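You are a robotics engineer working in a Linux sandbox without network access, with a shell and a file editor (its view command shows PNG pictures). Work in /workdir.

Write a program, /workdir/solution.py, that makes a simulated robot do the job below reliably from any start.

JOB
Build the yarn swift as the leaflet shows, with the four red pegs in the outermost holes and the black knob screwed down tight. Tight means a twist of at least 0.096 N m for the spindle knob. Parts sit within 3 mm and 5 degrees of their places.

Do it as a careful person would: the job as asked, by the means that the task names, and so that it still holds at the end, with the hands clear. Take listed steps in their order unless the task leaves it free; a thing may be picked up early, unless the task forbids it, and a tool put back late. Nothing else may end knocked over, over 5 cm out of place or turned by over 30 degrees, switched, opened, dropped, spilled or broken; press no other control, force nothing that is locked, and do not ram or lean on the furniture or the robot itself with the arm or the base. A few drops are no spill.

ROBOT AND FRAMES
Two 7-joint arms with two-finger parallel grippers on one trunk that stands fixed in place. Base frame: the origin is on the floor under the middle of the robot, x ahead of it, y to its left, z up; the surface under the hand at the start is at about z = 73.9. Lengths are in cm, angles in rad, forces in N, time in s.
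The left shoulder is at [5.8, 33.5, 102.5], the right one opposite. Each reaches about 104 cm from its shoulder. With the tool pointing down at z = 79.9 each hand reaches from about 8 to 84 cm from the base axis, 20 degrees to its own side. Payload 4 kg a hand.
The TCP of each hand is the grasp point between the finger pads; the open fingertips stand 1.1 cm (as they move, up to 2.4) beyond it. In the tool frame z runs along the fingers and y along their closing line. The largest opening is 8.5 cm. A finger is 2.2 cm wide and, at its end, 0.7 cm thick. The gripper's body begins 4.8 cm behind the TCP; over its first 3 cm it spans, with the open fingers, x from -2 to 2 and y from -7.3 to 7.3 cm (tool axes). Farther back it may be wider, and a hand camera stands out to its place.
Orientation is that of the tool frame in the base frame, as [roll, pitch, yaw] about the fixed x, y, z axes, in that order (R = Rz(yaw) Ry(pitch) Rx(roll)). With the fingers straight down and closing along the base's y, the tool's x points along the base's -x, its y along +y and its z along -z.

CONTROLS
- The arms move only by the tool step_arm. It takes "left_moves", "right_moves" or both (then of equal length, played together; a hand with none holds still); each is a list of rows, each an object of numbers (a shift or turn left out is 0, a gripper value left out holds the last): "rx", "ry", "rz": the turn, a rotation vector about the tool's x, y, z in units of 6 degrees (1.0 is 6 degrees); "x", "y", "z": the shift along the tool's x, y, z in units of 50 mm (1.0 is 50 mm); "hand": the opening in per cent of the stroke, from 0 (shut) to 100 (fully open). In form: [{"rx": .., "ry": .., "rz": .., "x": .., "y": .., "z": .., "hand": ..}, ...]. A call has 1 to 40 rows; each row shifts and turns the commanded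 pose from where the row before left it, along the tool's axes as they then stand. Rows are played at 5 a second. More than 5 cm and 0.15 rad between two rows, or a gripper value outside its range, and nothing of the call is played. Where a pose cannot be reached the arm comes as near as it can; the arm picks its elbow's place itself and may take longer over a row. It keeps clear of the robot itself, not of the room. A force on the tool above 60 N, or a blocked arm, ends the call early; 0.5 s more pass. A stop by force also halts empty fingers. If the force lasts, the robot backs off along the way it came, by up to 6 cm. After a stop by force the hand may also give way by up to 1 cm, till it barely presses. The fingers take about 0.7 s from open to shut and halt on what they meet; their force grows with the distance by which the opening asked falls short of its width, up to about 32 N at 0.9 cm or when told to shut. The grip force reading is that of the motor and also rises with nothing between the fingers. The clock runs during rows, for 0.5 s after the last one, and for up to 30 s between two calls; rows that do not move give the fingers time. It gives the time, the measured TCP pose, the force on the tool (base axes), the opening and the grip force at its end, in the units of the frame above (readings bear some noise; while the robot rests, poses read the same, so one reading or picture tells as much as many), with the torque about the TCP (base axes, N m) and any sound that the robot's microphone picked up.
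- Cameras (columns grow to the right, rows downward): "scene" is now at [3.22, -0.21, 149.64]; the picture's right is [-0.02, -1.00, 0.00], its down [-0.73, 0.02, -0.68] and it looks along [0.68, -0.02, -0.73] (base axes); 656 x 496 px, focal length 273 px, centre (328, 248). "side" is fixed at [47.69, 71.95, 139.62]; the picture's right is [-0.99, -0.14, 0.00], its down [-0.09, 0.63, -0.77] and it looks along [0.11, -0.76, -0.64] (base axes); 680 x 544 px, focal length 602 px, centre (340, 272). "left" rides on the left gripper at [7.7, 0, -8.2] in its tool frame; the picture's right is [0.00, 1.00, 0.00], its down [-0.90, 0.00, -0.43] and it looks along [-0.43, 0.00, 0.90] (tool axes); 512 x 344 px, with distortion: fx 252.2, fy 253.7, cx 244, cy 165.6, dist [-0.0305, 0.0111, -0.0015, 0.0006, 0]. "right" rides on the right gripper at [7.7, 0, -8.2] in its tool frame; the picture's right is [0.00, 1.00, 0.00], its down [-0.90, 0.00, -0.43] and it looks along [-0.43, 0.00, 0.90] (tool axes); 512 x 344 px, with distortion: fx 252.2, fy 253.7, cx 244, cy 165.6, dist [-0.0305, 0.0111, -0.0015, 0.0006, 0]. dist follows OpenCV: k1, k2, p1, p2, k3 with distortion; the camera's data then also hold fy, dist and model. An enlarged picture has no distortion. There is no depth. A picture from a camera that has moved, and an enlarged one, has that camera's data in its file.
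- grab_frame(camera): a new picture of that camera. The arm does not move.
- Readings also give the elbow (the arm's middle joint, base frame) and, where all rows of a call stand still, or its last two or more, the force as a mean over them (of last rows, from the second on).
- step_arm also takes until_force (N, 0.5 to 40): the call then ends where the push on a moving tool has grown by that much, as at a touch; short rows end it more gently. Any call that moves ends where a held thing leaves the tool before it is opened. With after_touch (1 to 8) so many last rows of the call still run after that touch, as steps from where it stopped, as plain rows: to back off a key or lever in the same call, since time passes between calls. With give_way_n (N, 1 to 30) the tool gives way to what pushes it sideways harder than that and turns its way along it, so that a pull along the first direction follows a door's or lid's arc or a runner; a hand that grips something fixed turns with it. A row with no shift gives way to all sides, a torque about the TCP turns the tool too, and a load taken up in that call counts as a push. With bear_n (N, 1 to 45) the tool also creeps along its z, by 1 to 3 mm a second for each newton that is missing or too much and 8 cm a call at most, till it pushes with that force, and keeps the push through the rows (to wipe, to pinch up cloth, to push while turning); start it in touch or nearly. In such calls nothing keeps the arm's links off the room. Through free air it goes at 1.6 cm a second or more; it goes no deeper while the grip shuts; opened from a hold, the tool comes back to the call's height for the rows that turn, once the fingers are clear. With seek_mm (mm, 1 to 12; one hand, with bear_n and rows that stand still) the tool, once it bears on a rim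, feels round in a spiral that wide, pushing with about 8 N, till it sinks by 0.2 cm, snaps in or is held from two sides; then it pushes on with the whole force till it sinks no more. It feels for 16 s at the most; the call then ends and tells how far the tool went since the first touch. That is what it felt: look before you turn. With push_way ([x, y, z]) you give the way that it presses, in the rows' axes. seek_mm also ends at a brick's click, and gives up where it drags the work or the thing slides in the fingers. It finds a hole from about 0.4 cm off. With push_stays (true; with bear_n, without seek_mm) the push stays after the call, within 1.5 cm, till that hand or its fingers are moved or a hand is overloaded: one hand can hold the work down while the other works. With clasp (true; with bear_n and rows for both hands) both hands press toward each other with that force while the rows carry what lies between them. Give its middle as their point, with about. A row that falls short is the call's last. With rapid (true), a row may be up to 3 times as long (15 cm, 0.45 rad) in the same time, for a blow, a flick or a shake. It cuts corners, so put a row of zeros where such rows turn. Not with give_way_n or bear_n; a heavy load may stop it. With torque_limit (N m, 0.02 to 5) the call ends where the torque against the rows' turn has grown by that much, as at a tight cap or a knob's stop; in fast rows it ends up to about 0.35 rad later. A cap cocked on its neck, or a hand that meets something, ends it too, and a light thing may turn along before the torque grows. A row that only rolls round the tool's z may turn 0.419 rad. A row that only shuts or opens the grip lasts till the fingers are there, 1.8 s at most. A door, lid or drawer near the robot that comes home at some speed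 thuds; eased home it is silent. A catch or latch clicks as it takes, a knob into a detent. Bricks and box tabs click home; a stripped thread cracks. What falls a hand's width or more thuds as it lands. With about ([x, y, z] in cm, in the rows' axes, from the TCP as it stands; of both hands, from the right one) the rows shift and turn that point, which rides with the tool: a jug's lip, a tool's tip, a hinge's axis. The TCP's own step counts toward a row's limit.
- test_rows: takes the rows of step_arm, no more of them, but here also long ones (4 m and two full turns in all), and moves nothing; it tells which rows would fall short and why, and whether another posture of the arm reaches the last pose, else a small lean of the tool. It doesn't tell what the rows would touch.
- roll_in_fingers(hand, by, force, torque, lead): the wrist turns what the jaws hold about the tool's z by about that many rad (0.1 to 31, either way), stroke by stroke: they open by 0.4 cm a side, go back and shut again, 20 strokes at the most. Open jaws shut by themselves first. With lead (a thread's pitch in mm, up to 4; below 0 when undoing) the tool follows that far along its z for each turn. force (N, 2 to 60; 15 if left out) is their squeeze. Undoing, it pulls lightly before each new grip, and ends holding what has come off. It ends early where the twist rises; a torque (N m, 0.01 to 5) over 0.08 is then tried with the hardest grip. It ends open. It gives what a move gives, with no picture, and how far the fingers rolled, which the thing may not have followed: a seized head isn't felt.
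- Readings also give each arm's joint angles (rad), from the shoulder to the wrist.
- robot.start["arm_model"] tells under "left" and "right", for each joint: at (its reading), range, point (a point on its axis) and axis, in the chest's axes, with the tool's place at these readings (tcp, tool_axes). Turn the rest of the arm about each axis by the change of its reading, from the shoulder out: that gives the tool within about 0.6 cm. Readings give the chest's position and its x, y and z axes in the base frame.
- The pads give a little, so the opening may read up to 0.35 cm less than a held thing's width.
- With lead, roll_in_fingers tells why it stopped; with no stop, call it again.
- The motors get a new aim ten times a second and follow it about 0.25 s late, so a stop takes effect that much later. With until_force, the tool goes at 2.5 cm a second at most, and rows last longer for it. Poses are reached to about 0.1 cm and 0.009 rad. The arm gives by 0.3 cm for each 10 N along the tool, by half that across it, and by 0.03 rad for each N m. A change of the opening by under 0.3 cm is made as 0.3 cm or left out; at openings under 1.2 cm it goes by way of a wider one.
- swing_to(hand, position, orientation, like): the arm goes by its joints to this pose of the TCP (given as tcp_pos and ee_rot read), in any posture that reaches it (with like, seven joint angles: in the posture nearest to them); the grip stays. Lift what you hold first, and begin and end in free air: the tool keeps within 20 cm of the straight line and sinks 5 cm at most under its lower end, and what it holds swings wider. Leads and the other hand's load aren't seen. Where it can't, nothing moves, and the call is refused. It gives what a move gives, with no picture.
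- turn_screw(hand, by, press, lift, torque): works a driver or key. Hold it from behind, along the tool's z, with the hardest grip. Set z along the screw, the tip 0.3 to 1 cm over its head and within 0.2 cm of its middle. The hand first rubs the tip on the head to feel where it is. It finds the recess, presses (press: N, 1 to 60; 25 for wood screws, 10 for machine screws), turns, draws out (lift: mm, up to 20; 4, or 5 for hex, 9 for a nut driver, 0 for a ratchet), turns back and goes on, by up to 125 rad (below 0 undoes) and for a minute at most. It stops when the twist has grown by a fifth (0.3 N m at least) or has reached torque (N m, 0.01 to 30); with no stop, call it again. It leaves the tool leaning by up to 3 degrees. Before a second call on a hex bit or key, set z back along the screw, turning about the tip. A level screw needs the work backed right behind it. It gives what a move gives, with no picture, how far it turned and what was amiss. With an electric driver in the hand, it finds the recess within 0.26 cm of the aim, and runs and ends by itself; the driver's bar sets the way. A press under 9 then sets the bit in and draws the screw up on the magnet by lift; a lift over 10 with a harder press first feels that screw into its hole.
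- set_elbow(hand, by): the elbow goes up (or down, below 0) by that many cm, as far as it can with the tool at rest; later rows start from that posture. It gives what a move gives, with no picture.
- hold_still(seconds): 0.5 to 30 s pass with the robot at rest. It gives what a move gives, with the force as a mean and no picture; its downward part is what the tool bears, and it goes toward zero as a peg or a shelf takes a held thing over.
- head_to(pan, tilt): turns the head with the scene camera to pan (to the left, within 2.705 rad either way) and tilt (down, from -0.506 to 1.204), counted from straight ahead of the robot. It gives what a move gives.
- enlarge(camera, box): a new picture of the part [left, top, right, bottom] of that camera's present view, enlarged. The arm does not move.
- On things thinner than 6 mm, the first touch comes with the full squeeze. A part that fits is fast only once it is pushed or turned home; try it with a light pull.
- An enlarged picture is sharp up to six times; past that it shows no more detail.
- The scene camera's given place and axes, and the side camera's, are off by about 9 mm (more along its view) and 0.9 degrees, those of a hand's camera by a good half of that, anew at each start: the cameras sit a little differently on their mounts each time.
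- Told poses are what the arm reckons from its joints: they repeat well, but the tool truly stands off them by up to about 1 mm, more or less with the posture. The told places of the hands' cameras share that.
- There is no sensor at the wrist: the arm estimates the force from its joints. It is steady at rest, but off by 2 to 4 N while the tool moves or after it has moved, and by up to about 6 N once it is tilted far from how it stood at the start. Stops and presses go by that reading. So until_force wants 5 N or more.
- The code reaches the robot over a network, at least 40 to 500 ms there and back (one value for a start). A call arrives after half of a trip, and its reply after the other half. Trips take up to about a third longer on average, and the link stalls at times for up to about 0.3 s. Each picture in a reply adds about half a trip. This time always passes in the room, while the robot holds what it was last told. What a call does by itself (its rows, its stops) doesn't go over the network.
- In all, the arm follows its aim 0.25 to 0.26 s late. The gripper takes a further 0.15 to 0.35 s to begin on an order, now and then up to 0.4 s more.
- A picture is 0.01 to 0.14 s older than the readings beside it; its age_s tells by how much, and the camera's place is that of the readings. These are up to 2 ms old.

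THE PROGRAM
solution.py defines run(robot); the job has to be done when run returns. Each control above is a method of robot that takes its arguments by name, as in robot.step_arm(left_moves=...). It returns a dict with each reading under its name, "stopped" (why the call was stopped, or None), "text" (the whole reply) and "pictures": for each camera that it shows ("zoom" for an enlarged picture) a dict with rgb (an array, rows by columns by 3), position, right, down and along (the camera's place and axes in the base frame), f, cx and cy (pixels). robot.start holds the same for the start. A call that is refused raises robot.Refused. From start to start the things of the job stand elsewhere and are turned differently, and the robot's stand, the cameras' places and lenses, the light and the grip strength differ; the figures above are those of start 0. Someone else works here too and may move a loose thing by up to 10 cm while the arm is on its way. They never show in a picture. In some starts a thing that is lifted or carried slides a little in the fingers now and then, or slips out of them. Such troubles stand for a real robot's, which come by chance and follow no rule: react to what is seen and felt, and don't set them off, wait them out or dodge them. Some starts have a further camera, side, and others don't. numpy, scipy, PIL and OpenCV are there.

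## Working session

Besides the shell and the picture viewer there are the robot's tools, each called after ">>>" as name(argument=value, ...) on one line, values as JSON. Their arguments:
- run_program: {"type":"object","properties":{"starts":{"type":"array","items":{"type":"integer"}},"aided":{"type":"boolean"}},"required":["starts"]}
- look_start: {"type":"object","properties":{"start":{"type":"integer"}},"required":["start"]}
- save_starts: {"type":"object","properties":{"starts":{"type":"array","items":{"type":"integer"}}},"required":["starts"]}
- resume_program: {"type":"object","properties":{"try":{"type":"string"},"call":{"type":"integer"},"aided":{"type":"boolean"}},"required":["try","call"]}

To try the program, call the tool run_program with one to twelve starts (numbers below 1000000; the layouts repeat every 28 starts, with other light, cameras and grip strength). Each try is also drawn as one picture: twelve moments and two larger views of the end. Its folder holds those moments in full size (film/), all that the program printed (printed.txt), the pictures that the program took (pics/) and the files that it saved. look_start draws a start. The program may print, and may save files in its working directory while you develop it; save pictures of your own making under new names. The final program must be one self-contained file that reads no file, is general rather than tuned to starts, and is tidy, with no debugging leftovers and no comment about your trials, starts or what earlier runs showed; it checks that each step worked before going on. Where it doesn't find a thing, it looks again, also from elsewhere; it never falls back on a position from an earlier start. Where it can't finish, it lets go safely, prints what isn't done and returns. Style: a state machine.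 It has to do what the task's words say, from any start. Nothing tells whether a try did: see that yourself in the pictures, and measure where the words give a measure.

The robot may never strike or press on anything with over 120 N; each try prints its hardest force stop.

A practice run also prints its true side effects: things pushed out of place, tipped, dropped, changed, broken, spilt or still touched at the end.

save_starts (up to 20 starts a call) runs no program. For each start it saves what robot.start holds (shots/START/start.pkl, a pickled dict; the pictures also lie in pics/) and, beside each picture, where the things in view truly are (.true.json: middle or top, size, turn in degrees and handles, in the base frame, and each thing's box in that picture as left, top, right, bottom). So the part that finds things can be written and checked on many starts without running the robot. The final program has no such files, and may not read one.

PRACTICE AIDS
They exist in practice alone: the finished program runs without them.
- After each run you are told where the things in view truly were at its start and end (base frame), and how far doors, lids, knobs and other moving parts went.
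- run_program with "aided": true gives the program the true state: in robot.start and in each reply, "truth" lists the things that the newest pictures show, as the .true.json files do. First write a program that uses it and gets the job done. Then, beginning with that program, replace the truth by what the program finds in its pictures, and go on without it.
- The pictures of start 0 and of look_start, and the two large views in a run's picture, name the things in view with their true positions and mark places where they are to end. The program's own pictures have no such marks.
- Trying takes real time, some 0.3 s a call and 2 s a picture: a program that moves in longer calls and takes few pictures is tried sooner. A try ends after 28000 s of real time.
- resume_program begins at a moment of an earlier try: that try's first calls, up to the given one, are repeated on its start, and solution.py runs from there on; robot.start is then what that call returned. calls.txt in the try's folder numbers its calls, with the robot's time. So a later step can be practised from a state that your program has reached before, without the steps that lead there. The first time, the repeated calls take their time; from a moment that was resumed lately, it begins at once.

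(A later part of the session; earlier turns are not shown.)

View /workdir/dev/m.png

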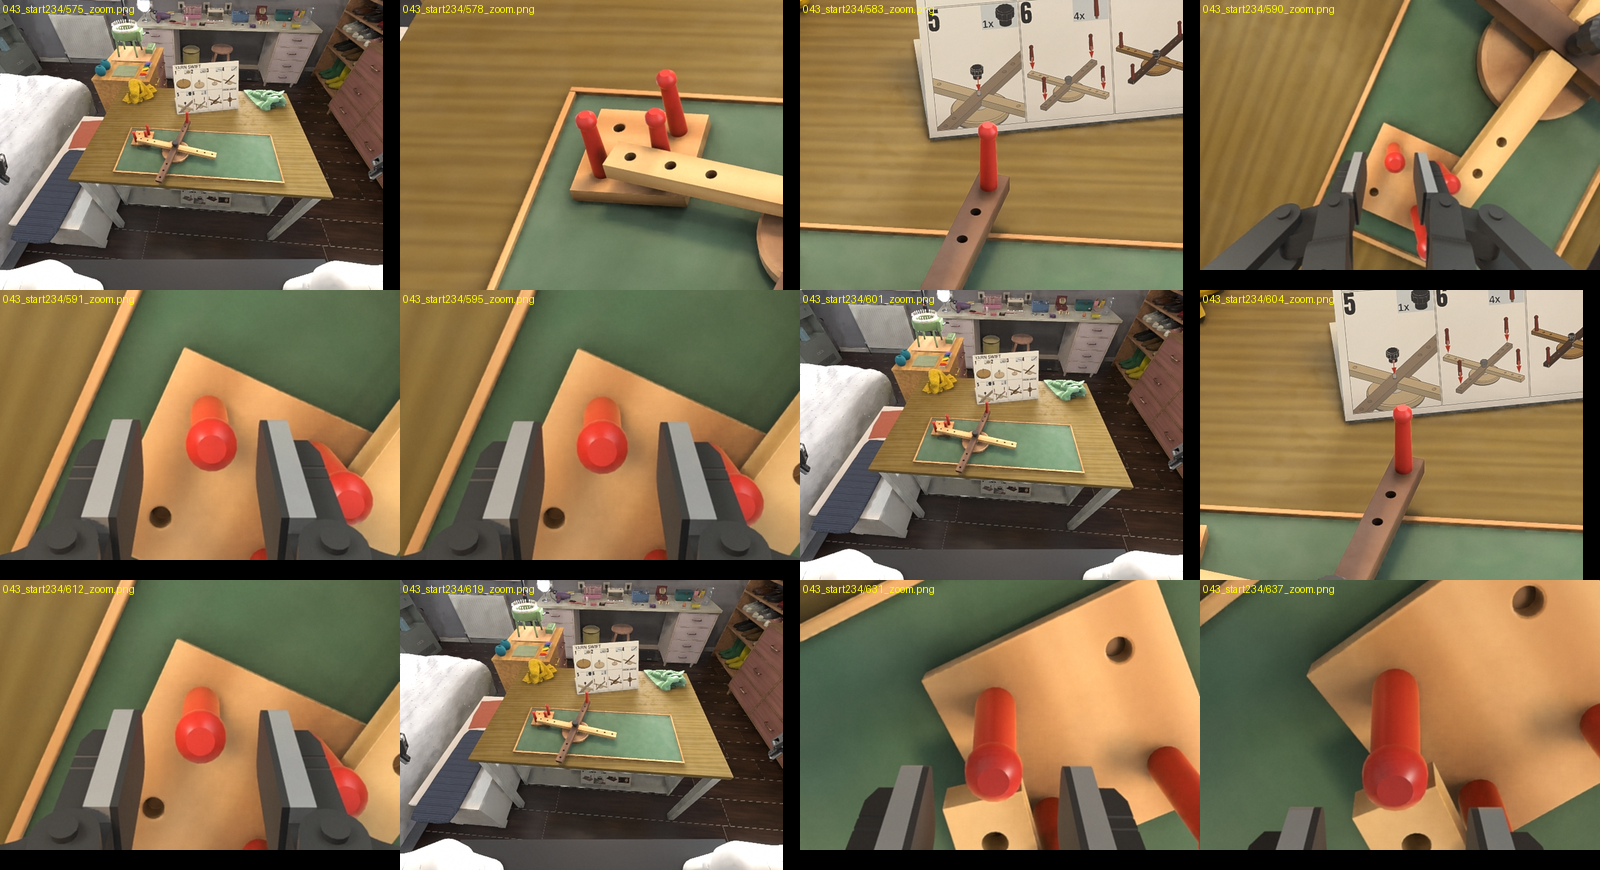

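>>> run_program(starts=[229,236,242,234,85,99,181,184,196,197,203,213], aided=true)

```text
start 229: the program ran to its end; ended at 952 s after 818 calls; force stops 0; side effects: none; picture: runs/044_start229/film.png
truly, at the start (base frame, cm): swift foot middle [64.7, -5.7, 78.3], turned -96.0 degrees; bearing collar middle [55.9, -27.9, 75.4], turned 155.0 degrees; pale swift arm middle [48.6, 15.4, 75.5], turned -96.0 degrees; dark swift arm middle [50.5, -23.4, 75.5], turned -96.0 degrees; red swift peg middle [66.5, 29.7, 79.3], turned -96.0 degrees; red swift peg middle [72.4, 29.1, 79.3], turned -96.0 degrees; red swift peg middle [65.8, 23.9, 79.3], turned -96.0 degrees; red swift peg middle [71.7, 23.2, 79.3], turned -96.0 degrees; spindle knob middle [57.6, -42.3, 76.1], turned 30.0 degrees; green project tray middle [58.7, -5.0, 75.1], turned -96.0 degrees
truly, at the end (base frame, cm): swift foot middle [59.0, 7.2, 78.3], turned -119.0 degrees; bearing collar middle [58.9, 7.2, 77.8], turned -163.0 degrees; pale swift arm middle [59.0, 7.2, 79.5], turned -83.0 degrees; dark swift arm middle [59.0, 7.1, 79.4], turned -173.0 degrees; red swift peg middle [78.6, 9.7, 83.5], turned -96.0 degrees; red swift peg middle [39.5, 4.6, 83.5], turned -97.0 degrees; red swift peg middle [56.6, 26.7, 83.5], turned -96.0 degrees; red swift peg middle [61.5, -12.4, 83.5], turned -107.0 degrees; spindle knob middle [59.0, 7.2, 82.0], turned -63.0 degrees
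fetch: the knob is not in the hand
The yarn swift is built.

start 236: the program ran to its end; ended at 1083 s after 784 calls; force stops 0; side effects: none; picture: runs/044_start236/film.png
truly, at the start (base frame, cm): swift foot middle [76.6, 15.4, 78.6], turned -82.0 degrees; bearing collar middle [76.8, -16.6, 75.9], turned -14.0 degrees; pale swift arm middle [56.1, 31.3, 76.0], turned -82.0 degrees; dark swift arm middle [67.5, -4.8, 76.0], turned -82.0 degrees; red swift peg middle [69.4, 49.3, 79.6], turned -82.0 degrees; red swift peg middle [75.1, 50.1, 79.6], turned -82.0 degrees; red swift peg middle [70.3, 43.6, 79.6], turned -82.0 degrees; red swift peg middle [76.0, 44.4, 79.6], turned -82.0 degrees; spindle knob middle [73.2, -10.5, 76.5], turned 112.0 degrees
truly, at the end (base frame, cm): swift foot middle [67.8, 26.4, 78.6], turned -91.0 degrees; bearing collar middle [67.8, 26.3, 78.2], turned -23.0 degrees; pale swift arm middle [67.8, 26.4, 79.8], turned -58.0 degrees; dark swift arm middle [67.9, 26.4, 79.8], turned 32.0 degrees; red swift peg middle [51.7, 16.2, 83.7], turned -82.0 degrees; red swift peg middle [78.0, 10.1, 83.7], turned -82.0 degrees; red swift peg middle [84.1, 36.7, 83.7], turned -82.0 degrees; red swift peg middle [57.8, 42.7, 83.7], turned -79.0 degrees; spindle knob middle [67.8, 26.4, 82.3], turned 21.0 degrees
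The yarn swift is built.

start 242: the program ran to its end; ended at 1032 s after 778 calls; force stops 0; side effects: none; picture: runs/044_start242/film.png
truly, at the start (base frame, cm): swift foot middle [70.6, 16.8, 77.3], turned -78.0 degrees; bearing collar middle [77.2, -4.8, 74.6], turned -54.0 degrees; pale swift arm middle [49.1, 31.2, 74.7], turned -78.0 degrees; dark swift arm middle [63.0, -3.9, 74.7], turned -78.0 degrees; red swift peg middle [61.2, 50.0, 78.3], turned -78.0 degrees; red swift peg middle [66.8, 51.2, 78.3], turned -78.0 degrees; red swift peg middle [62.4, 44.4, 78.3], turned -78.0 degrees; red swift peg middle [68.0, 45.6, 78.3], turned -78.0 degrees; spindle knob middle [80.7, -11.5, 75.2], turned -160.0 degrees; green project tray middle [64.8, 15.5, 74.2], turned -78.0 degrees
truly, at the end (base frame, cm): swift foot middle [70.6, 16.9, 77.3], turned -86.0 degrees; bearing collar middle [70.6, 16.9, 76.9], turned -63.0 degrees; pale swift arm middle [70.6, 16.9, 78.5], turned -39.0 degrees; dark swift arm middle [70.6, 16.9, 78.5], turned 50.0 degrees; red swift peg middle [82.8, 31.7, 82.4], turned -78.0 degrees; red swift peg middle [85.4, 4.8, 82.4], turned -78.0 degrees; red swift peg middle [58.4, 2.1, 82.4], turned -128.0 degrees; red swift peg middle [55.8, 29.1, 82.4], turned -78.0 degrees; spindle knob middle [70.6, 16.9, 80.9], turned -132.0 degrees
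The yarn swift is built.

start 234: the program ran to its end; ended at 1075 s after 804 calls; force stops 0; side effects: none; picture: runs/044_start234/film.png
truly, at the start (base frame, cm): swift foot middle [70.5, -3.6, 78.0], turned -94.0 degrees; bearing collar middle [66.3, -39.3, 75.3], turned -164.0 degrees; pale swift arm middle [54.3, 15.9, 75.4], turned -94.0 degrees; dark swift arm middle [57.4, -20.8, 75.4], turned -94.0 degrees; red swift peg middle [70.8, 30.0, 78.9], turned -94.0 degrees; red swift peg middle [76.4, 29.6, 78.9], turned -94.0 degrees; red swift peg middle [70.4, 24.4, 78.9], turned -94.0 degrees; red swift peg middle [75.9, 24.0, 78.9], turned -94.0 degrees; spindle knob middle [72.4, -34.9, 75.9], turned 28.0 degrees; green project tray middle [64.5, -3.1, 75.0], turned -94.0 degrees
truly, at the end (base frame, cm): swift foot middle [64.2, 9.0, 78.0], turned -114.0 degrees; bearing collar middle [64.2, 8.9, 77.5], turned -124.0 degrees; pale swift arm middle [64.2, 9.0, 79.1], turned -84.0 degrees; dark swift arm middle [64.2, 9.0, 79.1], turned -174.0 degrees; red swift peg middle [45.7, 7.1, 82.9], turned -145.0 degrees; red swift peg middle [66.0, -9.5, 82.9], turned -94.0 degrees; red swift peg middle [82.7, 10.9, 82.9], turned -105.0 degrees; red swift peg middle [62.4, 27.5, 82.9], turned -93.0 degrees; spindle knob middle [64.2, 9.0, 81.5], turned 66.0 degrees
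The yarn swift is built.

start 85: the program ran to its end; ended at 1025 s after 856 calls; force stops 0; side effects: none; picture: runs/044_start85/film.png
truly, at the start (base frame, cm): swift foot middle [67.3, -11.6, 78.8], turned -98.0 degrees; bearing collar middle [64.5, -33.8, 76.0], turned -43.0 degrees; pale swift arm middle [53.0, 9.9, 76.1], turned 81.0 degrees; dark swift arm middle [52.9, -28.6, 76.1], turned -98.0 degrees; red swift peg middle [69.8, 23.1, 79.8], turned -98.0 degrees; red swift peg middle [75.6, 22.3, 79.8], turned -98.0 degrees; red swift peg middle [69.1, 17.4, 79.8], turned -98.0 degrees; red swift peg middle [74.8, 16.6, 79.8], turned -98.0 degrees; spindle knob middle [59.8, -44.3, 76.7], turned -79.0 degrees; green project tray middle [61.4, -10.8, 75.7], turned -98.0 degrees
truly, at the end (base frame, cm): swift foot middle [62.1, 2.8, 78.8], turned -98.0 degrees; bearing collar middle [62.1, 2.8, 78.3], turned -4.0 degrees; pale swift arm middle [62.1, 2.8, 80.0], turned -168.0 degrees; dark swift arm middle [62.1, 2.8, 79.9], turned -77.0 degrees; red swift peg middle [57.9, 21.6, 83.9], turned -98.0 degrees; red swift peg middle [43.3, -1.3, 83.9], turned -158.0 degrees; red swift peg middle [66.3, -16.0, 83.9], turned -106.0 degrees; red swift peg middle [80.9, 7.0, 83.9], turned -107.0 degrees; spindle knob middle [62.1, 2.8, 82.4], turned -111.0 degrees
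The yarn swift is built.

start 99: the program ran to its end; ended at 1037 s after 850 calls; force stops 0; side effects: none; picture: runs/044_start99/film.png
truly, at the start (base frame, cm): swift foot middle [70.6, 18.6, 78.0], turned -77.0 degrees; bearing collar middle [80.9, -9.3, 75.3], turned -178.0 degrees; pale swift arm middle [49.1, 32.7, 75.4], turned -77.0 degrees; dark swift arm middle [63.1, -2.1, 75.4], turned -77.0 degrees; red swift peg middle [60.9, 51.4, 79.0], turned -77.0 degrees; red swift peg middle [66.5, 52.7, 79.0], turned -77.0 degrees; red swift peg middle [62.2, 45.8, 79.0], turned -77.0 degrees; red swift peg middle [67.7, 47.1, 79.0], turned -77.0 degrees; spindle knob middle [72.5, -17.4, 76.0], turned 130.0 degrees; green project tray middle [64.7, 17.2, 75.0], turned -77.0 degrees
truly, at the end (base frame, cm): swift foot middle [70.3, 18.5, 78.0], turned -84.0 degrees; bearing collar middle [70.2, 18.5, 77.6], turned -117.0 degrees; pale swift arm middle [70.3, 18.5, 79.2], turned -41.0 degrees; dark swift arm middle [70.3, 18.6, 79.1], turned 48.0 degrees; red swift peg middle [57.7, 4.4, 83.0], turned -128.0 degrees; red swift peg middle [84.6, 6.1, 83.1], turned -76.0 degrees; red swift peg middle [83.0, 32.7, 83.0], turned -88.0 degrees; red swift peg middle [56.0, 31.0, 83.1], turned -78.0 degrees; spindle knob middle [70.3, 18.5, 81.6], turned -18.0 degrees
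line_up: the dark is not in the hand
verify: the dark is not seated
fetch: the dark is not where it was
The yarn swift is built.

start 181: the program ran to its end; ended at 1011 s after 802 calls; force stops 0; side effects: none; picture: runs/044_start181/film.png
truly, at the start (base frame, cm): swift foot middle [74.9, 20.9, 78.0], turned -78.0 degrees; bearing collar middle [77.1, -10.5, 75.1], turned 98.0 degrees; pale swift arm middle [53.0, 36.0, 75.2], turned -78.0 degrees; dark swift arm middle [67.0, -0.5, 75.2], turned -78.0 degrees; red swift peg middle [65.6, 55.4, 79.0], turned -78.0 degrees; red swift peg middle [71.4, 56.6, 79.0], turned -78.0 degrees; red swift peg middle [66.8, 49.6, 79.0], turned -78.0 degrees; red swift peg middle [72.6, 50.8, 79.0], turned -78.0 degrees; spindle knob middle [81.8, -5.4, 75.8], turned -54.0 degrees; green project tray middle [69.1, 19.7, 74.8], turned -78.0 degrees
truly, at the end (base frame, cm): swift foot middle [65.6, 31.4, 78.0], turned -83.0 degrees; bearing collar middle [65.6, 31.4, 77.5], turned 95.0 degrees; pale swift arm middle [65.6, 31.4, 79.2], turned -49.0 degrees; dark swift arm middle [65.6, 31.4, 79.2], turned 41.0 degrees; red swift peg middle [80.4, 44.5, 83.2], turned -79.0 degrees; red swift peg middle [52.4, 46.2, 83.3], turned -78.0 degrees; red swift peg middle [50.7, 18.2, 83.2], turned -77.0 degrees; red swift peg middle [78.7, 16.5, 83.3], turned -128.0 degrees; spindle knob middle [65.6, 31.4, 81.7], turned -49.0 degrees
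The yarn swift is built.

start 184: the program ran to its end; ended at 978 s after 750 calls; force stops 0; side effects: none; picture: runs/044_start184/film.png
truly, at the start (base frame, cm): swift foot middle [63.0, 18.8, 78.3], turned -75.0 degrees; bearing collar middle [66.8, -16.5, 75.5], turned 149.0 degrees; pale swift arm middle [40.2, 32.8, 75.6], turned -75.0 degrees; dark swift arm middle [56.2, -3.0, 75.6], turned -75.0 degrees; red swift peg middle [51.8, 52.9, 79.4], turned -75.0 degrees; red swift peg middle [57.6, 54.4, 79.4], turned -75.0 degrees; red swift peg middle [53.3, 47.1, 79.4], turned -75.0 degrees; red swift peg middle [59.1, 48.7, 79.4], turned -75.0 degrees; spindle knob middle [71.6, -3.2, 76.2], turned 150.0 degrees; green project tray middle [57.2, 17.3, 75.1], turned -75.0 degrees
truly, at the end (base frame, cm): swift foot middle [63.3, 19.0, 78.3], turned -83.0 degrees; bearing collar middle [63.3, 19.0, 77.9], turned -159.0 degrees; pale swift arm middle [63.4, 19.0, 79.5], turned -40.0 degrees; dark swift arm middle [63.3, 19.0, 79.5], turned 50.0 degrees; red swift peg middle [76.2, 34.1, 83.6], turned -75.0 degrees; red swift peg middle [78.5, 6.1, 83.6], turned -75.0 degrees; red swift peg middle [50.4, 3.9, 83.6], turned -125.0 degrees; red swift peg middle [48.2, 31.9, 83.6], turned -76.0 degrees; spindle knob middle [63.3, 19.0, 82.1], turned -161.0 degrees
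The yarn swift is built.

start 196: the program ran to its end; ended at 1082 s after 815 calls; force stops 0; side effects: none; picture: runs/044_start196/film.png
truly, at the start (base frame, cm): swift foot middle [67.4, -1.4, 78.0], turned -96.0 degrees; bearing collar middle [60.8, -29.8, 75.3], turned -61.0 degrees; pale swift arm middle [50.0, 12.4, 75.4], turned 82.0 degrees; dark swift arm middle [53.6, -18.7, 75.4], turned -96.0 degrees; red swift peg middle [68.8, 33.0, 79.0], turned -96.0 degrees; red swift peg middle [74.5, 32.4, 79.0], turned -96.0 degrees; red swift peg middle [68.2, 27.3, 79.0], turned -96.0 degrees; red swift peg middle [73.9, 26.7, 79.0], turned -96.0 degrees; spindle knob middle [58.3, -34.8, 75.9], turned -104.0 degrees; green project tray middle [61.4, -0.8, 74.9], turned -96.0 degrees
truly, at the end (base frame, cm): swift foot middle [61.3, 10.1, 78.0], turned -106.0 degrees; bearing collar middle [61.3, 10.2, 77.6], turned -73.0 degrees; pale swift arm middle [61.3, 10.2, 79.2], turned 108.0 degrees; dark swift arm middle [61.2, 10.1, 79.1], turned 17.0 degrees; red swift peg middle [43.0, 4.5, 83.1], turned -156.0 degrees; red swift peg middle [67.1, -8.0, 83.1], turned -96.0 degrees; red swift peg middle [79.5, 15.7, 83.1], turned -96.0 degrees; red swift peg middle [55.4, 28.4, 83.1], turned -95.0 degrees; spindle knob middle [61.3, 10.1, 81.6], turned 176.0 degrees
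The yarn swift is built.

start 197: the program ran to its end; ended at 1416 s after 970 calls; force stops 0; side effects: none; picture: runs/044_start197/film.png
truly, at the start (base frame, cm): swift foot middle [67.3, -11.6, 78.8], turned -98.0 degrees; bearing collar middle [64.5, -33.8, 76.0], turned -43.0 degrees; pale swift arm middle [53.0, 9.9, 76.1], turned 81.0 degrees; dark swift arm middle [52.9, -28.6, 76.1], turned -98.0 degrees; red swift peg middle [69.8, 23.1, 79.8], turned -98.0 degrees; red swift peg middle [75.6, 22.3, 79.8], turned -98.0 degrees; red swift peg middle [69.1, 17.3, 79.8], turned -98.0 degrees; red swift peg middle [74.8, 16.6, 79.8], turned -98.0 degrees; spindle knob middle [59.8, -44.3, 76.7], turned -79.0 degrees; green project tray middle [61.4, -10.8, 75.7], turned -98.0 degrees
truly, at the end (base frame, cm): swift foot middle [61.8, 2.9, 78.8], turned -100.0 degrees; bearing collar middle [61.8, 2.9, 78.3], turned 45.0 degrees; pale swift arm middle [61.8, 2.9, 80.0], turned -169.0 degrees; dark swift arm middle [61.8, 2.8, 79.9], turned -78.0 degrees; red swift peg middle [57.9, 21.7, 83.9], turned -86.0 degrees; red swift peg middle [42.9, -0.9, 83.9], turned -157.0 degrees; red swift peg middle [65.7, -16.0, 83.9], turned -98.0 degrees; red swift peg middle [80.7, 6.7, 83.9], turned -107.0 degrees; spindle knob middle [61.8, 2.9, 82.4], turned -116.0 degrees
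line_up: the collar is not in the hand
fetch: the collar is not in the hand
line_up: the collar is not in the hand
The yarn swift is built.

start 203: the program ran to its end; ended at 935 s after 771 calls; force stops 0; side effects: none; picture: runs/044_start203/film.png
truly, at the start (base frame, cm): swift foot middle [64.8, -2.2, 78.5], turned -100.0 degrees; bearing collar middle [60.0, -25.8, 75.8], turned 140.0 degrees; pale swift arm middle [49.3, 16.0, 75.9], turned -100.0 degrees; dark swift arm middle [50.0, -18.3, 75.9], turned -100.0 degrees; red swift peg middle [68.3, 31.6, 79.4], turned -100.0 degrees; red swift peg middle [73.9, 30.6, 79.4], turned -100.0 degrees; red swift peg middle [67.3, 26.0, 79.4], turned -100.0 degrees; red swift peg middle [72.9, 25.0, 79.4], turned -100.0 degrees; spindle knob middle [55.5, -43.8, 75.9], turned 49.0 degrees; green project tray middle [58.8, -1.2, 75.4], turned -100.0 degrees
truly, at the end (base frame, cm): swift foot middle [64.4, -1.9, 78.5], turned -116.0 degrees; bearing collar middle [64.3, -1.9, 78.0], turned 125.0 degrees; pale swift arm middle [64.4, -1.8, 79.6], turned -68.0 degrees; dark swift arm middle [64.4, -1.8, 79.6], turned -157.0 degrees; red swift peg middle [81.8, 5.4, 83.4], turned -100.0 degrees; red swift peg middle [71.5, -19.2, 83.5], turned -99.0 degrees; red swift peg middle [47.0, -9.1, 83.4], turned -170.0 degrees; red swift peg middle [57.3, 15.7, 83.5], turned -100.0 degrees; spindle knob middle [64.4, -1.9, 82.0], turned -52.0 degrees
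The yarn swift is built.

start 213: the program ran to its end; ended at 1088 s after 778 calls; force stops 0; side effects: none; picture: runs/044_start213/film.png
truly, at the start (base frame, cm): swift foot middle [70.0, 20.1, 77.6], turned -76.0 degrees; bearing collar middle [70.8, -6.3, 74.9], turned -32.0 degrees; pale swift arm middle [48.4, 33.7, 75.0], turned -76.0 degrees; dark swift arm middle [62.8, -0.5, 75.0], turned -76.0 degrees; red swift peg middle [59.8, 52.4, 78.5], turned -76.0 degrees; red swift peg middle [65.3, 53.7, 78.5], turned -76.0 degrees; red swift peg middle [61.1, 46.9, 78.5], turned -76.0 degrees; red swift peg middle [66.6, 48.3, 78.5], turned -76.0 degrees; spindle knob middle [72.6, -15.8, 75.5], turned 80.0 degrees; green project tray middle [64.1, 18.7, 74.5], turned -76.0 degrees
truly, at the end (base frame, cm): swift foot middle [70.0, 20.2, 77.6], turned -85.0 degrees; bearing collar middle [70.0, 20.2, 77.1], turned -40.0 degrees; pale swift arm middle [70.0, 20.2, 78.7], turned -40.0 degrees; dark swift arm middle [70.0, 20.1, 78.7], turned 50.0 degrees; red swift peg middle [82.0, 34.6, 82.5], turned -77.0 degrees; red swift peg middle [84.4, 8.1, 82.6], turned -77.0 degrees; red swift peg middle [58.0, 5.7, 82.5], turned -127.0 degrees; red swift peg middle [55.6, 32.2, 82.6], turned -77.0 degrees; spindle knob middle [70.0, 20.2, 81.1], turned -131.0 degrees
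The yarn swift is built.
```

```bash
cd /workdir && ls && ls src dev && wc -l src/*.py && cat dev/mk.sh
```

```text
__pycache__
dev
pics
runs
shots
solution.py
src
start0
dev:
_all.py
_resume.py
_s.py
_t.py
_u.py
base.py
c1.py
c2.py
c2sum.py
c3.py
c4.py
cache
cal_010_start1.pkl
cal_010_start10.pkl
cal_010_start12.pkl
cal_010_start13.pkl
cal_010_start2.pkl
cal_010_start7.pkl
cal_012_start11.pkl
cal_012_start14.pkl
cal_012_start15.pkl
cal_012_start16.pkl
cal_012_start17.pkl
cal_012_start19.pkl
cal_012_start3.pkl
cal_012_start4.pkl
cal_012_start5.pkl
cal_012_start6.pkl
cal_012_start8.pkl
cal_012_start9.pkl
cal_013_start0.pkl
cal_013_start3.pkl
cal_013_start8.pkl
cmd.py
col.pkl
col.py
col2.py
cp.py
cy2.pkl
cy2.py
cyc.py
debug.py
dk.py
dk.txt
dk2.py
e1.py
e10.py
e11.py
e2.py
e3.py
e4.py
e5.py
e6.py
e7.py
e8.py
e9.py
ed.py
f.py
fits_016_start3.pkl
fits_016_start9.pkl
gv.py
h.py
jj.py
joints.npy
k1.py
k2.py
k3.py
lay.py
lg.py
list.py
lu.py
m.png
m0.png
m1.png
mc.py
mc2.py
mc3.py
mk.sh
mont.py
p1.py
pic.py
plot.py
prof.py
prof.txt
ps.py
pt.py
r1.py
rel.py
res.py
resid.py
seq.py
sl.py
sl.txt
solution_043.py
src_016
src_021
src_023
src_024
src_025
src_026
src_027
src_030
src_036
src_041
src_042
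src_043
src_old
st.py
t1.py
t10.py
t11.py
t12.py
t2.py
t3.py
t4.py
t5.py
t6.py
t7.py
t8.py
t9.py
th.py
th2.py
th3.py
throws.pkl
tray0.py
tray1.py
trays.py
tt.py
v1.py
v2.py
v3.py
wholes.pkl
x1.py
x_drop.py
x_kick.py
x_kick2.py
x_release.py
x_stop.py

src:
a_geom.py
b_parts.py
c_fit.py
d_calib.py
e_find.py
f_arm.py
g_plan.py
h_scene.py
i_route.py
j_watch.py
k_job.py
   127 src/a_geom.py
   276 src/b_parts.py
   188 src/c_fit.py
    44 src/d_calib.py
   290 src/e_find.py
   213 src/f_arm.py
   140 src/g_plan.py
   141 src/h_scene.py
   115 src/i_route.py
    81 src/j_watch.py
   629 src/k_job.py
  2244 total
#!/bin/sh
# mk.sh [dev [extra files]] : builds solution.py
cd /workdir; cat src/[a-y]_*.py > solution.py
if [ "$1" = dev ]; then shift; cat dev/debug.py "$@" >> solution.py; fi
python3 -m py_compile solution.py && wc -l solution.py
```

```bash
cd /workdir && cp -r src dev/src_044 && cat dev/res.py && cat dev/debug.py
```

```text
"""res.py RUN CALL [state]: writes dev/_resume.py, to be appended by mk.sh dev dev/_resume.py"""
import sys,pickle,cv2,numpy as np
d=f'/workdir/runs/{sys.argv[1]}'; n=int(sys.argv[2])
S=[s for s in pickle.load(open(d+'/states.pkl','rb')) if s[0]==n and s[1] in (sys.argv[3:] or [s[1]])][0]
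P={k:{**{a:np.asarray(p[a]).tolist() for a in('position','right','down','along','f','cx','cy')},'shape':cv2.imdecode(p['png'],1).shape} for k,p in pickle.load(open(d+'/log00.pkl','rb'))[0][2]['pictures'].items() if k!='zoom'}
open('/workdir/dev/_resume.py','w').write(f'RESUME = {(S[1],S[2],P)!r}\n'); print(S[:2])


# ================================================================ DEV ONLY
import pickle, time, sys
np.set_printoptions(precision=2, suppress=True, linewidth=200)
class Rec:
    def __init__(s, robot):
        s.r, s.start, s.Refused, s.log, s.truth, s.t = robot, robot.start, robot.Refused, [], robot.start.get('truth', []), 0
        s.keep('start', {}, robot.start)
    def keep(s, name, kw, reply):
        q = dict(reply)
        q['pictures'] = {} if KEEP or name not in ('start', 'enlarge') else {k: {**{a: b for a, b in p.items() if a != 'rgb'}, 'png': cv2.imencode('.png', p['rgb'])[1]} for k, p in reply.get('pictures', {}).items()}
        s.log.append((name, kw, q))
    def __getattr__(s, name):
        def call(**kw):
            try: reply = getattr(s.r, name)(**kw)
            except s.Refused as x:
                s.log.append((name, kw, {'refused': str(x), 'text': ''})); raise
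            s.keep(name, kw, reply); s.t = reply.get('time_s', s.t)
            if reply.get('pictures'): s.truth = reply.get('truth', [])
            n = len(s.log) - 1
            if name == 'test_rows':
                if 'every row' not in reply['text']: print(f'   [{n}] test_rows:', reply['text'][:130].replace('\n', ' / '))
            elif reply.get('stopped') or 'heard' in reply.get('text', '') or name in ('roll_in_fingers', 'swing_to'):
                side = 'left' if 'left_moves' in kw or kw.get('hand') == 'left' else 'right'
                print(f'   [{n}] {name} t={s.t}', (reply.get('stopped') or '')[:90], [l for l in reply['text'].split('\n') if l.startswith(('heard', 'fingers rolled'))], reply.get(side + '_tcp_pos'), reply.get(side + '_wrist_force'), reply.get(side + '_width'))
            return reply
        return call
REC = None
FITS = []
LASTQ = []
_fit = fit
_vi, _fi = View.__init__, Fingers.__init__
def _v(s, p, c): _vi(s, p, c); s.n = len(REC.log) - 1
def _f(s, t, o): _fi(s, t, o); s.args = (t, float(o))
View.__init__, Fingers.__init__ = _v, _f
def fit(part, views, shift, tilt=(0, 0, 0), axes=np.eye(3), about=None, hidden_by=(), tries=3):
    args = (shift, tilt, axes, about, hidden_by, tries)
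    r = _fit(part, views, *args)
    who = sys._getframe(1).f_code.co_name
    k = 1
    while who in ('settle', '<genexpr>', 'likeliest', 'settle_bar'): k += 1; who = sys._getframe(k).f_code.co_name
    ts = [t for t in REC.truth if part.kind in t['name']]
    out, e = '', 0
    if ts:
        t = min(ts, key=lambda t: length(r.middle - t['centre'])); e = length(r.middle - t["centre"])
        out = f'err {r.middle - t["centre"]} tilt {np.degrees(np.arccos(min(1, r.axis[2]))):.1f}/{t["tilt"]}'
        if isinstance(r, Bar): out += f' dyaw {np.degrees(nearest(r.heading - t["yaw"] * DEG, 0, np.pi)):.1f}'
    P = lambda p: (p.kind, p.pose.copy(), p.scale) if isinstance(p, Part) else ('fingers', *p.args)
    FITS.append(dict(n=len(REC.log) - 1, who=who, part=P(part), res=P(r), q=r.quality, shift=shift, tilt=tilt, axes=axes, about=about, hid=[P(h) for h in hidden_by], tries=tries, truth=REC.truth,
                     views=[(v.n, v.told.copy(), v.camera.name, v.camera.error.copy(), [P(h) for h in v.hidden_by]) for v in views]))
    LASTQ.append(r.quality)
    quiet = (who in ('candidates', 'fit_whole_bar') and r.quality < (0.85 if isinstance(r, Bar) and who == 'candidates' else 0.55)) or (who in ('confirm', 'follow', 'calibrate_arm', 'fit_whole_bar') and r.quality > 0.75 and (e < 0.6 or who != 'confirm'))
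    if not quiet:
        print(f'   [{len(REC.log) - 1}] #{len(FITS) - 1} {who} {views[0].camera.name[0]} {part.kind} q{r.quality:.2f} moved {r.middle - part.middle} {out}')
    return r
KEEP = False
STATES = []
def traced(cls, name):
    f = getattr(cls, name)
    def g(self, *a):
        if name.upper() in State.__members__:
            print(f'[{len(REC.log) - 1}] t={REC.t} {name.upper()} {self.name} {self.arm.side}' + (f' spot {self.spot.place} axis {self.spot.axis}' if self.spot else ''))
            if self.calibrated and name not in ('insert', 'seat') and not KEEP:
                STATES.append((len(REC.log) - 1, name, plain(dict(scene=self.scene, name=self.name, spot=self.spot, arm=self.arms.index(self.arm), head=self.head.error, arms=[(a.camera.error, a.load, a.mount) for a in self.arms]))))
        r = f(self, *a)
        if name == 'best_grasp': print(f'   grasp {r[0].side} {r[1].place} h{np.degrees(r[1].heading - r[0].inward(r[1].place)):.0f} l{np.degrees(r[1].lean):.0f}')
        if name == 'best_placing': print(f'   placing {r.place} h{np.degrees(r.heading - self.arm.inward(r.place)):.0f} l{np.degrees(r.lean):.0f}')
        if name == 'post_watcher': d = r.mouth - r.camera.told[:3, 3]; print(f'   watcher {length(d):.0f} cm, {np.degrees(nearest(bearing(d) - self.arm.stance.heading - np.pi / 2, 0, np.pi)):.0f} deg')
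        if name == 'follow':
            h = self.arm.stance.heading
            print(f'   [{len(REC.log) - 1}] #{len(FITS) - 1} way {(self.aside + UP * self.entered) @ turn(UP * h)} tcpz {self.arm.tool[2, 3]:.2f} pressed {self.pressed:.2f} tip {np.degrees(self.arm.held.axis @ turn(UP * h))[:2].round(1)} q{np.array(LASTQ[-1 - isinstance(self.base, Bar):])}')
        if name == 'calibrate_arm': print(f'   => q{r.quality:.2f} scale {r.scale:.3f} err {a[0].camera.error[:3, 3]} {np.degrees(turn_vector(a[0].camera.error[:3, :3]))}', [(round(t['size'][0] / 42, 3), r.middle - t['centre']) for t in REC.truth if r.kind in t['name']])
        if name == 'height_of': print(f'   => height over seat {r:.2f}')
        return r
    setattr(cls, name, g)
def plain(x):
    if isinstance(x, Part): return ('#part', x.kind, x.pose.tolist(), float(x.scale))
    if isinstance(x, (Scene, Tray)): return ('#obj', type(x).__name__, plain(x.__dict__))
    if isinstance(x, np.ndarray): return ('#arr', x.tolist())
    if isinstance(x, np.generic): return x.item()
    if isinstance(x, dict): return {k: plain(v) for k, v in x.items()}
    return [plain(v) for v in x] if isinstance(x, (list, tuple)) else x
def unplain(x):
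    if isinstance(x, tuple):
        if x[0] == '#part': return (Block if x[1] == 'block' else new_part)(x[1], np.array(x[2]), x[3]) if x[1] != 'stand' else None
        if x[0] == '#arr': return np.array(x[1])
        o = object.__new__(globals()[x[1]])
        if x[1] == 'Scene': o.__init__(None)
        o.__dict__.update(unplain(x[2])); return o
    if isinstance(x, dict): return {k: unplain(v) for k, v in x.items()}
    return [unplain(v) for v in x] if isinstance(x, list) else x
for _n in [s.name.lower() for s in State if s.name != 'END'] + ['best_grasp', 'best_placing', 'post_watcher', 'calibrate_arm']: traced(Builder, _n)
traced(Watcher, 'follow'); traced(Watcher, 'height_of')
RESUME = None
def run(robot):
    global REC, B
    if RESUME:
        robot.start.setdefault('pictures', {}).update({k: {**p, 'rgb': np.zeros(p['shape'], np.uint8)} for k, p in RESUME[2].items()})
    REC = Rec(robot)
    try:
        B = Builder(REC)
        if RESUME:
            d = unplain(RESUME[1]); B.scene, B.name, B.spot, B.arm, B.head.error, B.calibrated = d['scene'], d['name'], d['spot'], B.arms[d['arm']], d['head'], True
            for a, (a.camera.error, a.load, a.mount) in zip(B.arms, d['arms']): a.read(robot.start)
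            B.head.look()
            B.calibrate = lambda: State[RESUME[0].upper()]
        if 'prelude' in globals(): prelude(B)
        B.run()
    except Exception:
        import traceback; print(traceback.format_exc())
    finally:
        if not KEEP:
            pickle.dump(STATES, open('states.pkl', 'wb')); pickle.dump(FITS, open('fits.pkl', 'wb'))
            for i in range(0, len(REC.log), 150): pickle.dump(REC.log[i:i + 150], open(f'log{i // 150:02d}.pkl', 'wb'))
_print = print
def print(*a):
    text = ' '.join(str(x) for x in a)
    if KEEP or not text.startswith((' ', '[')): _print(text)
    if not KEEP: open('trace.txt', 'a').write(text + '\n')
```

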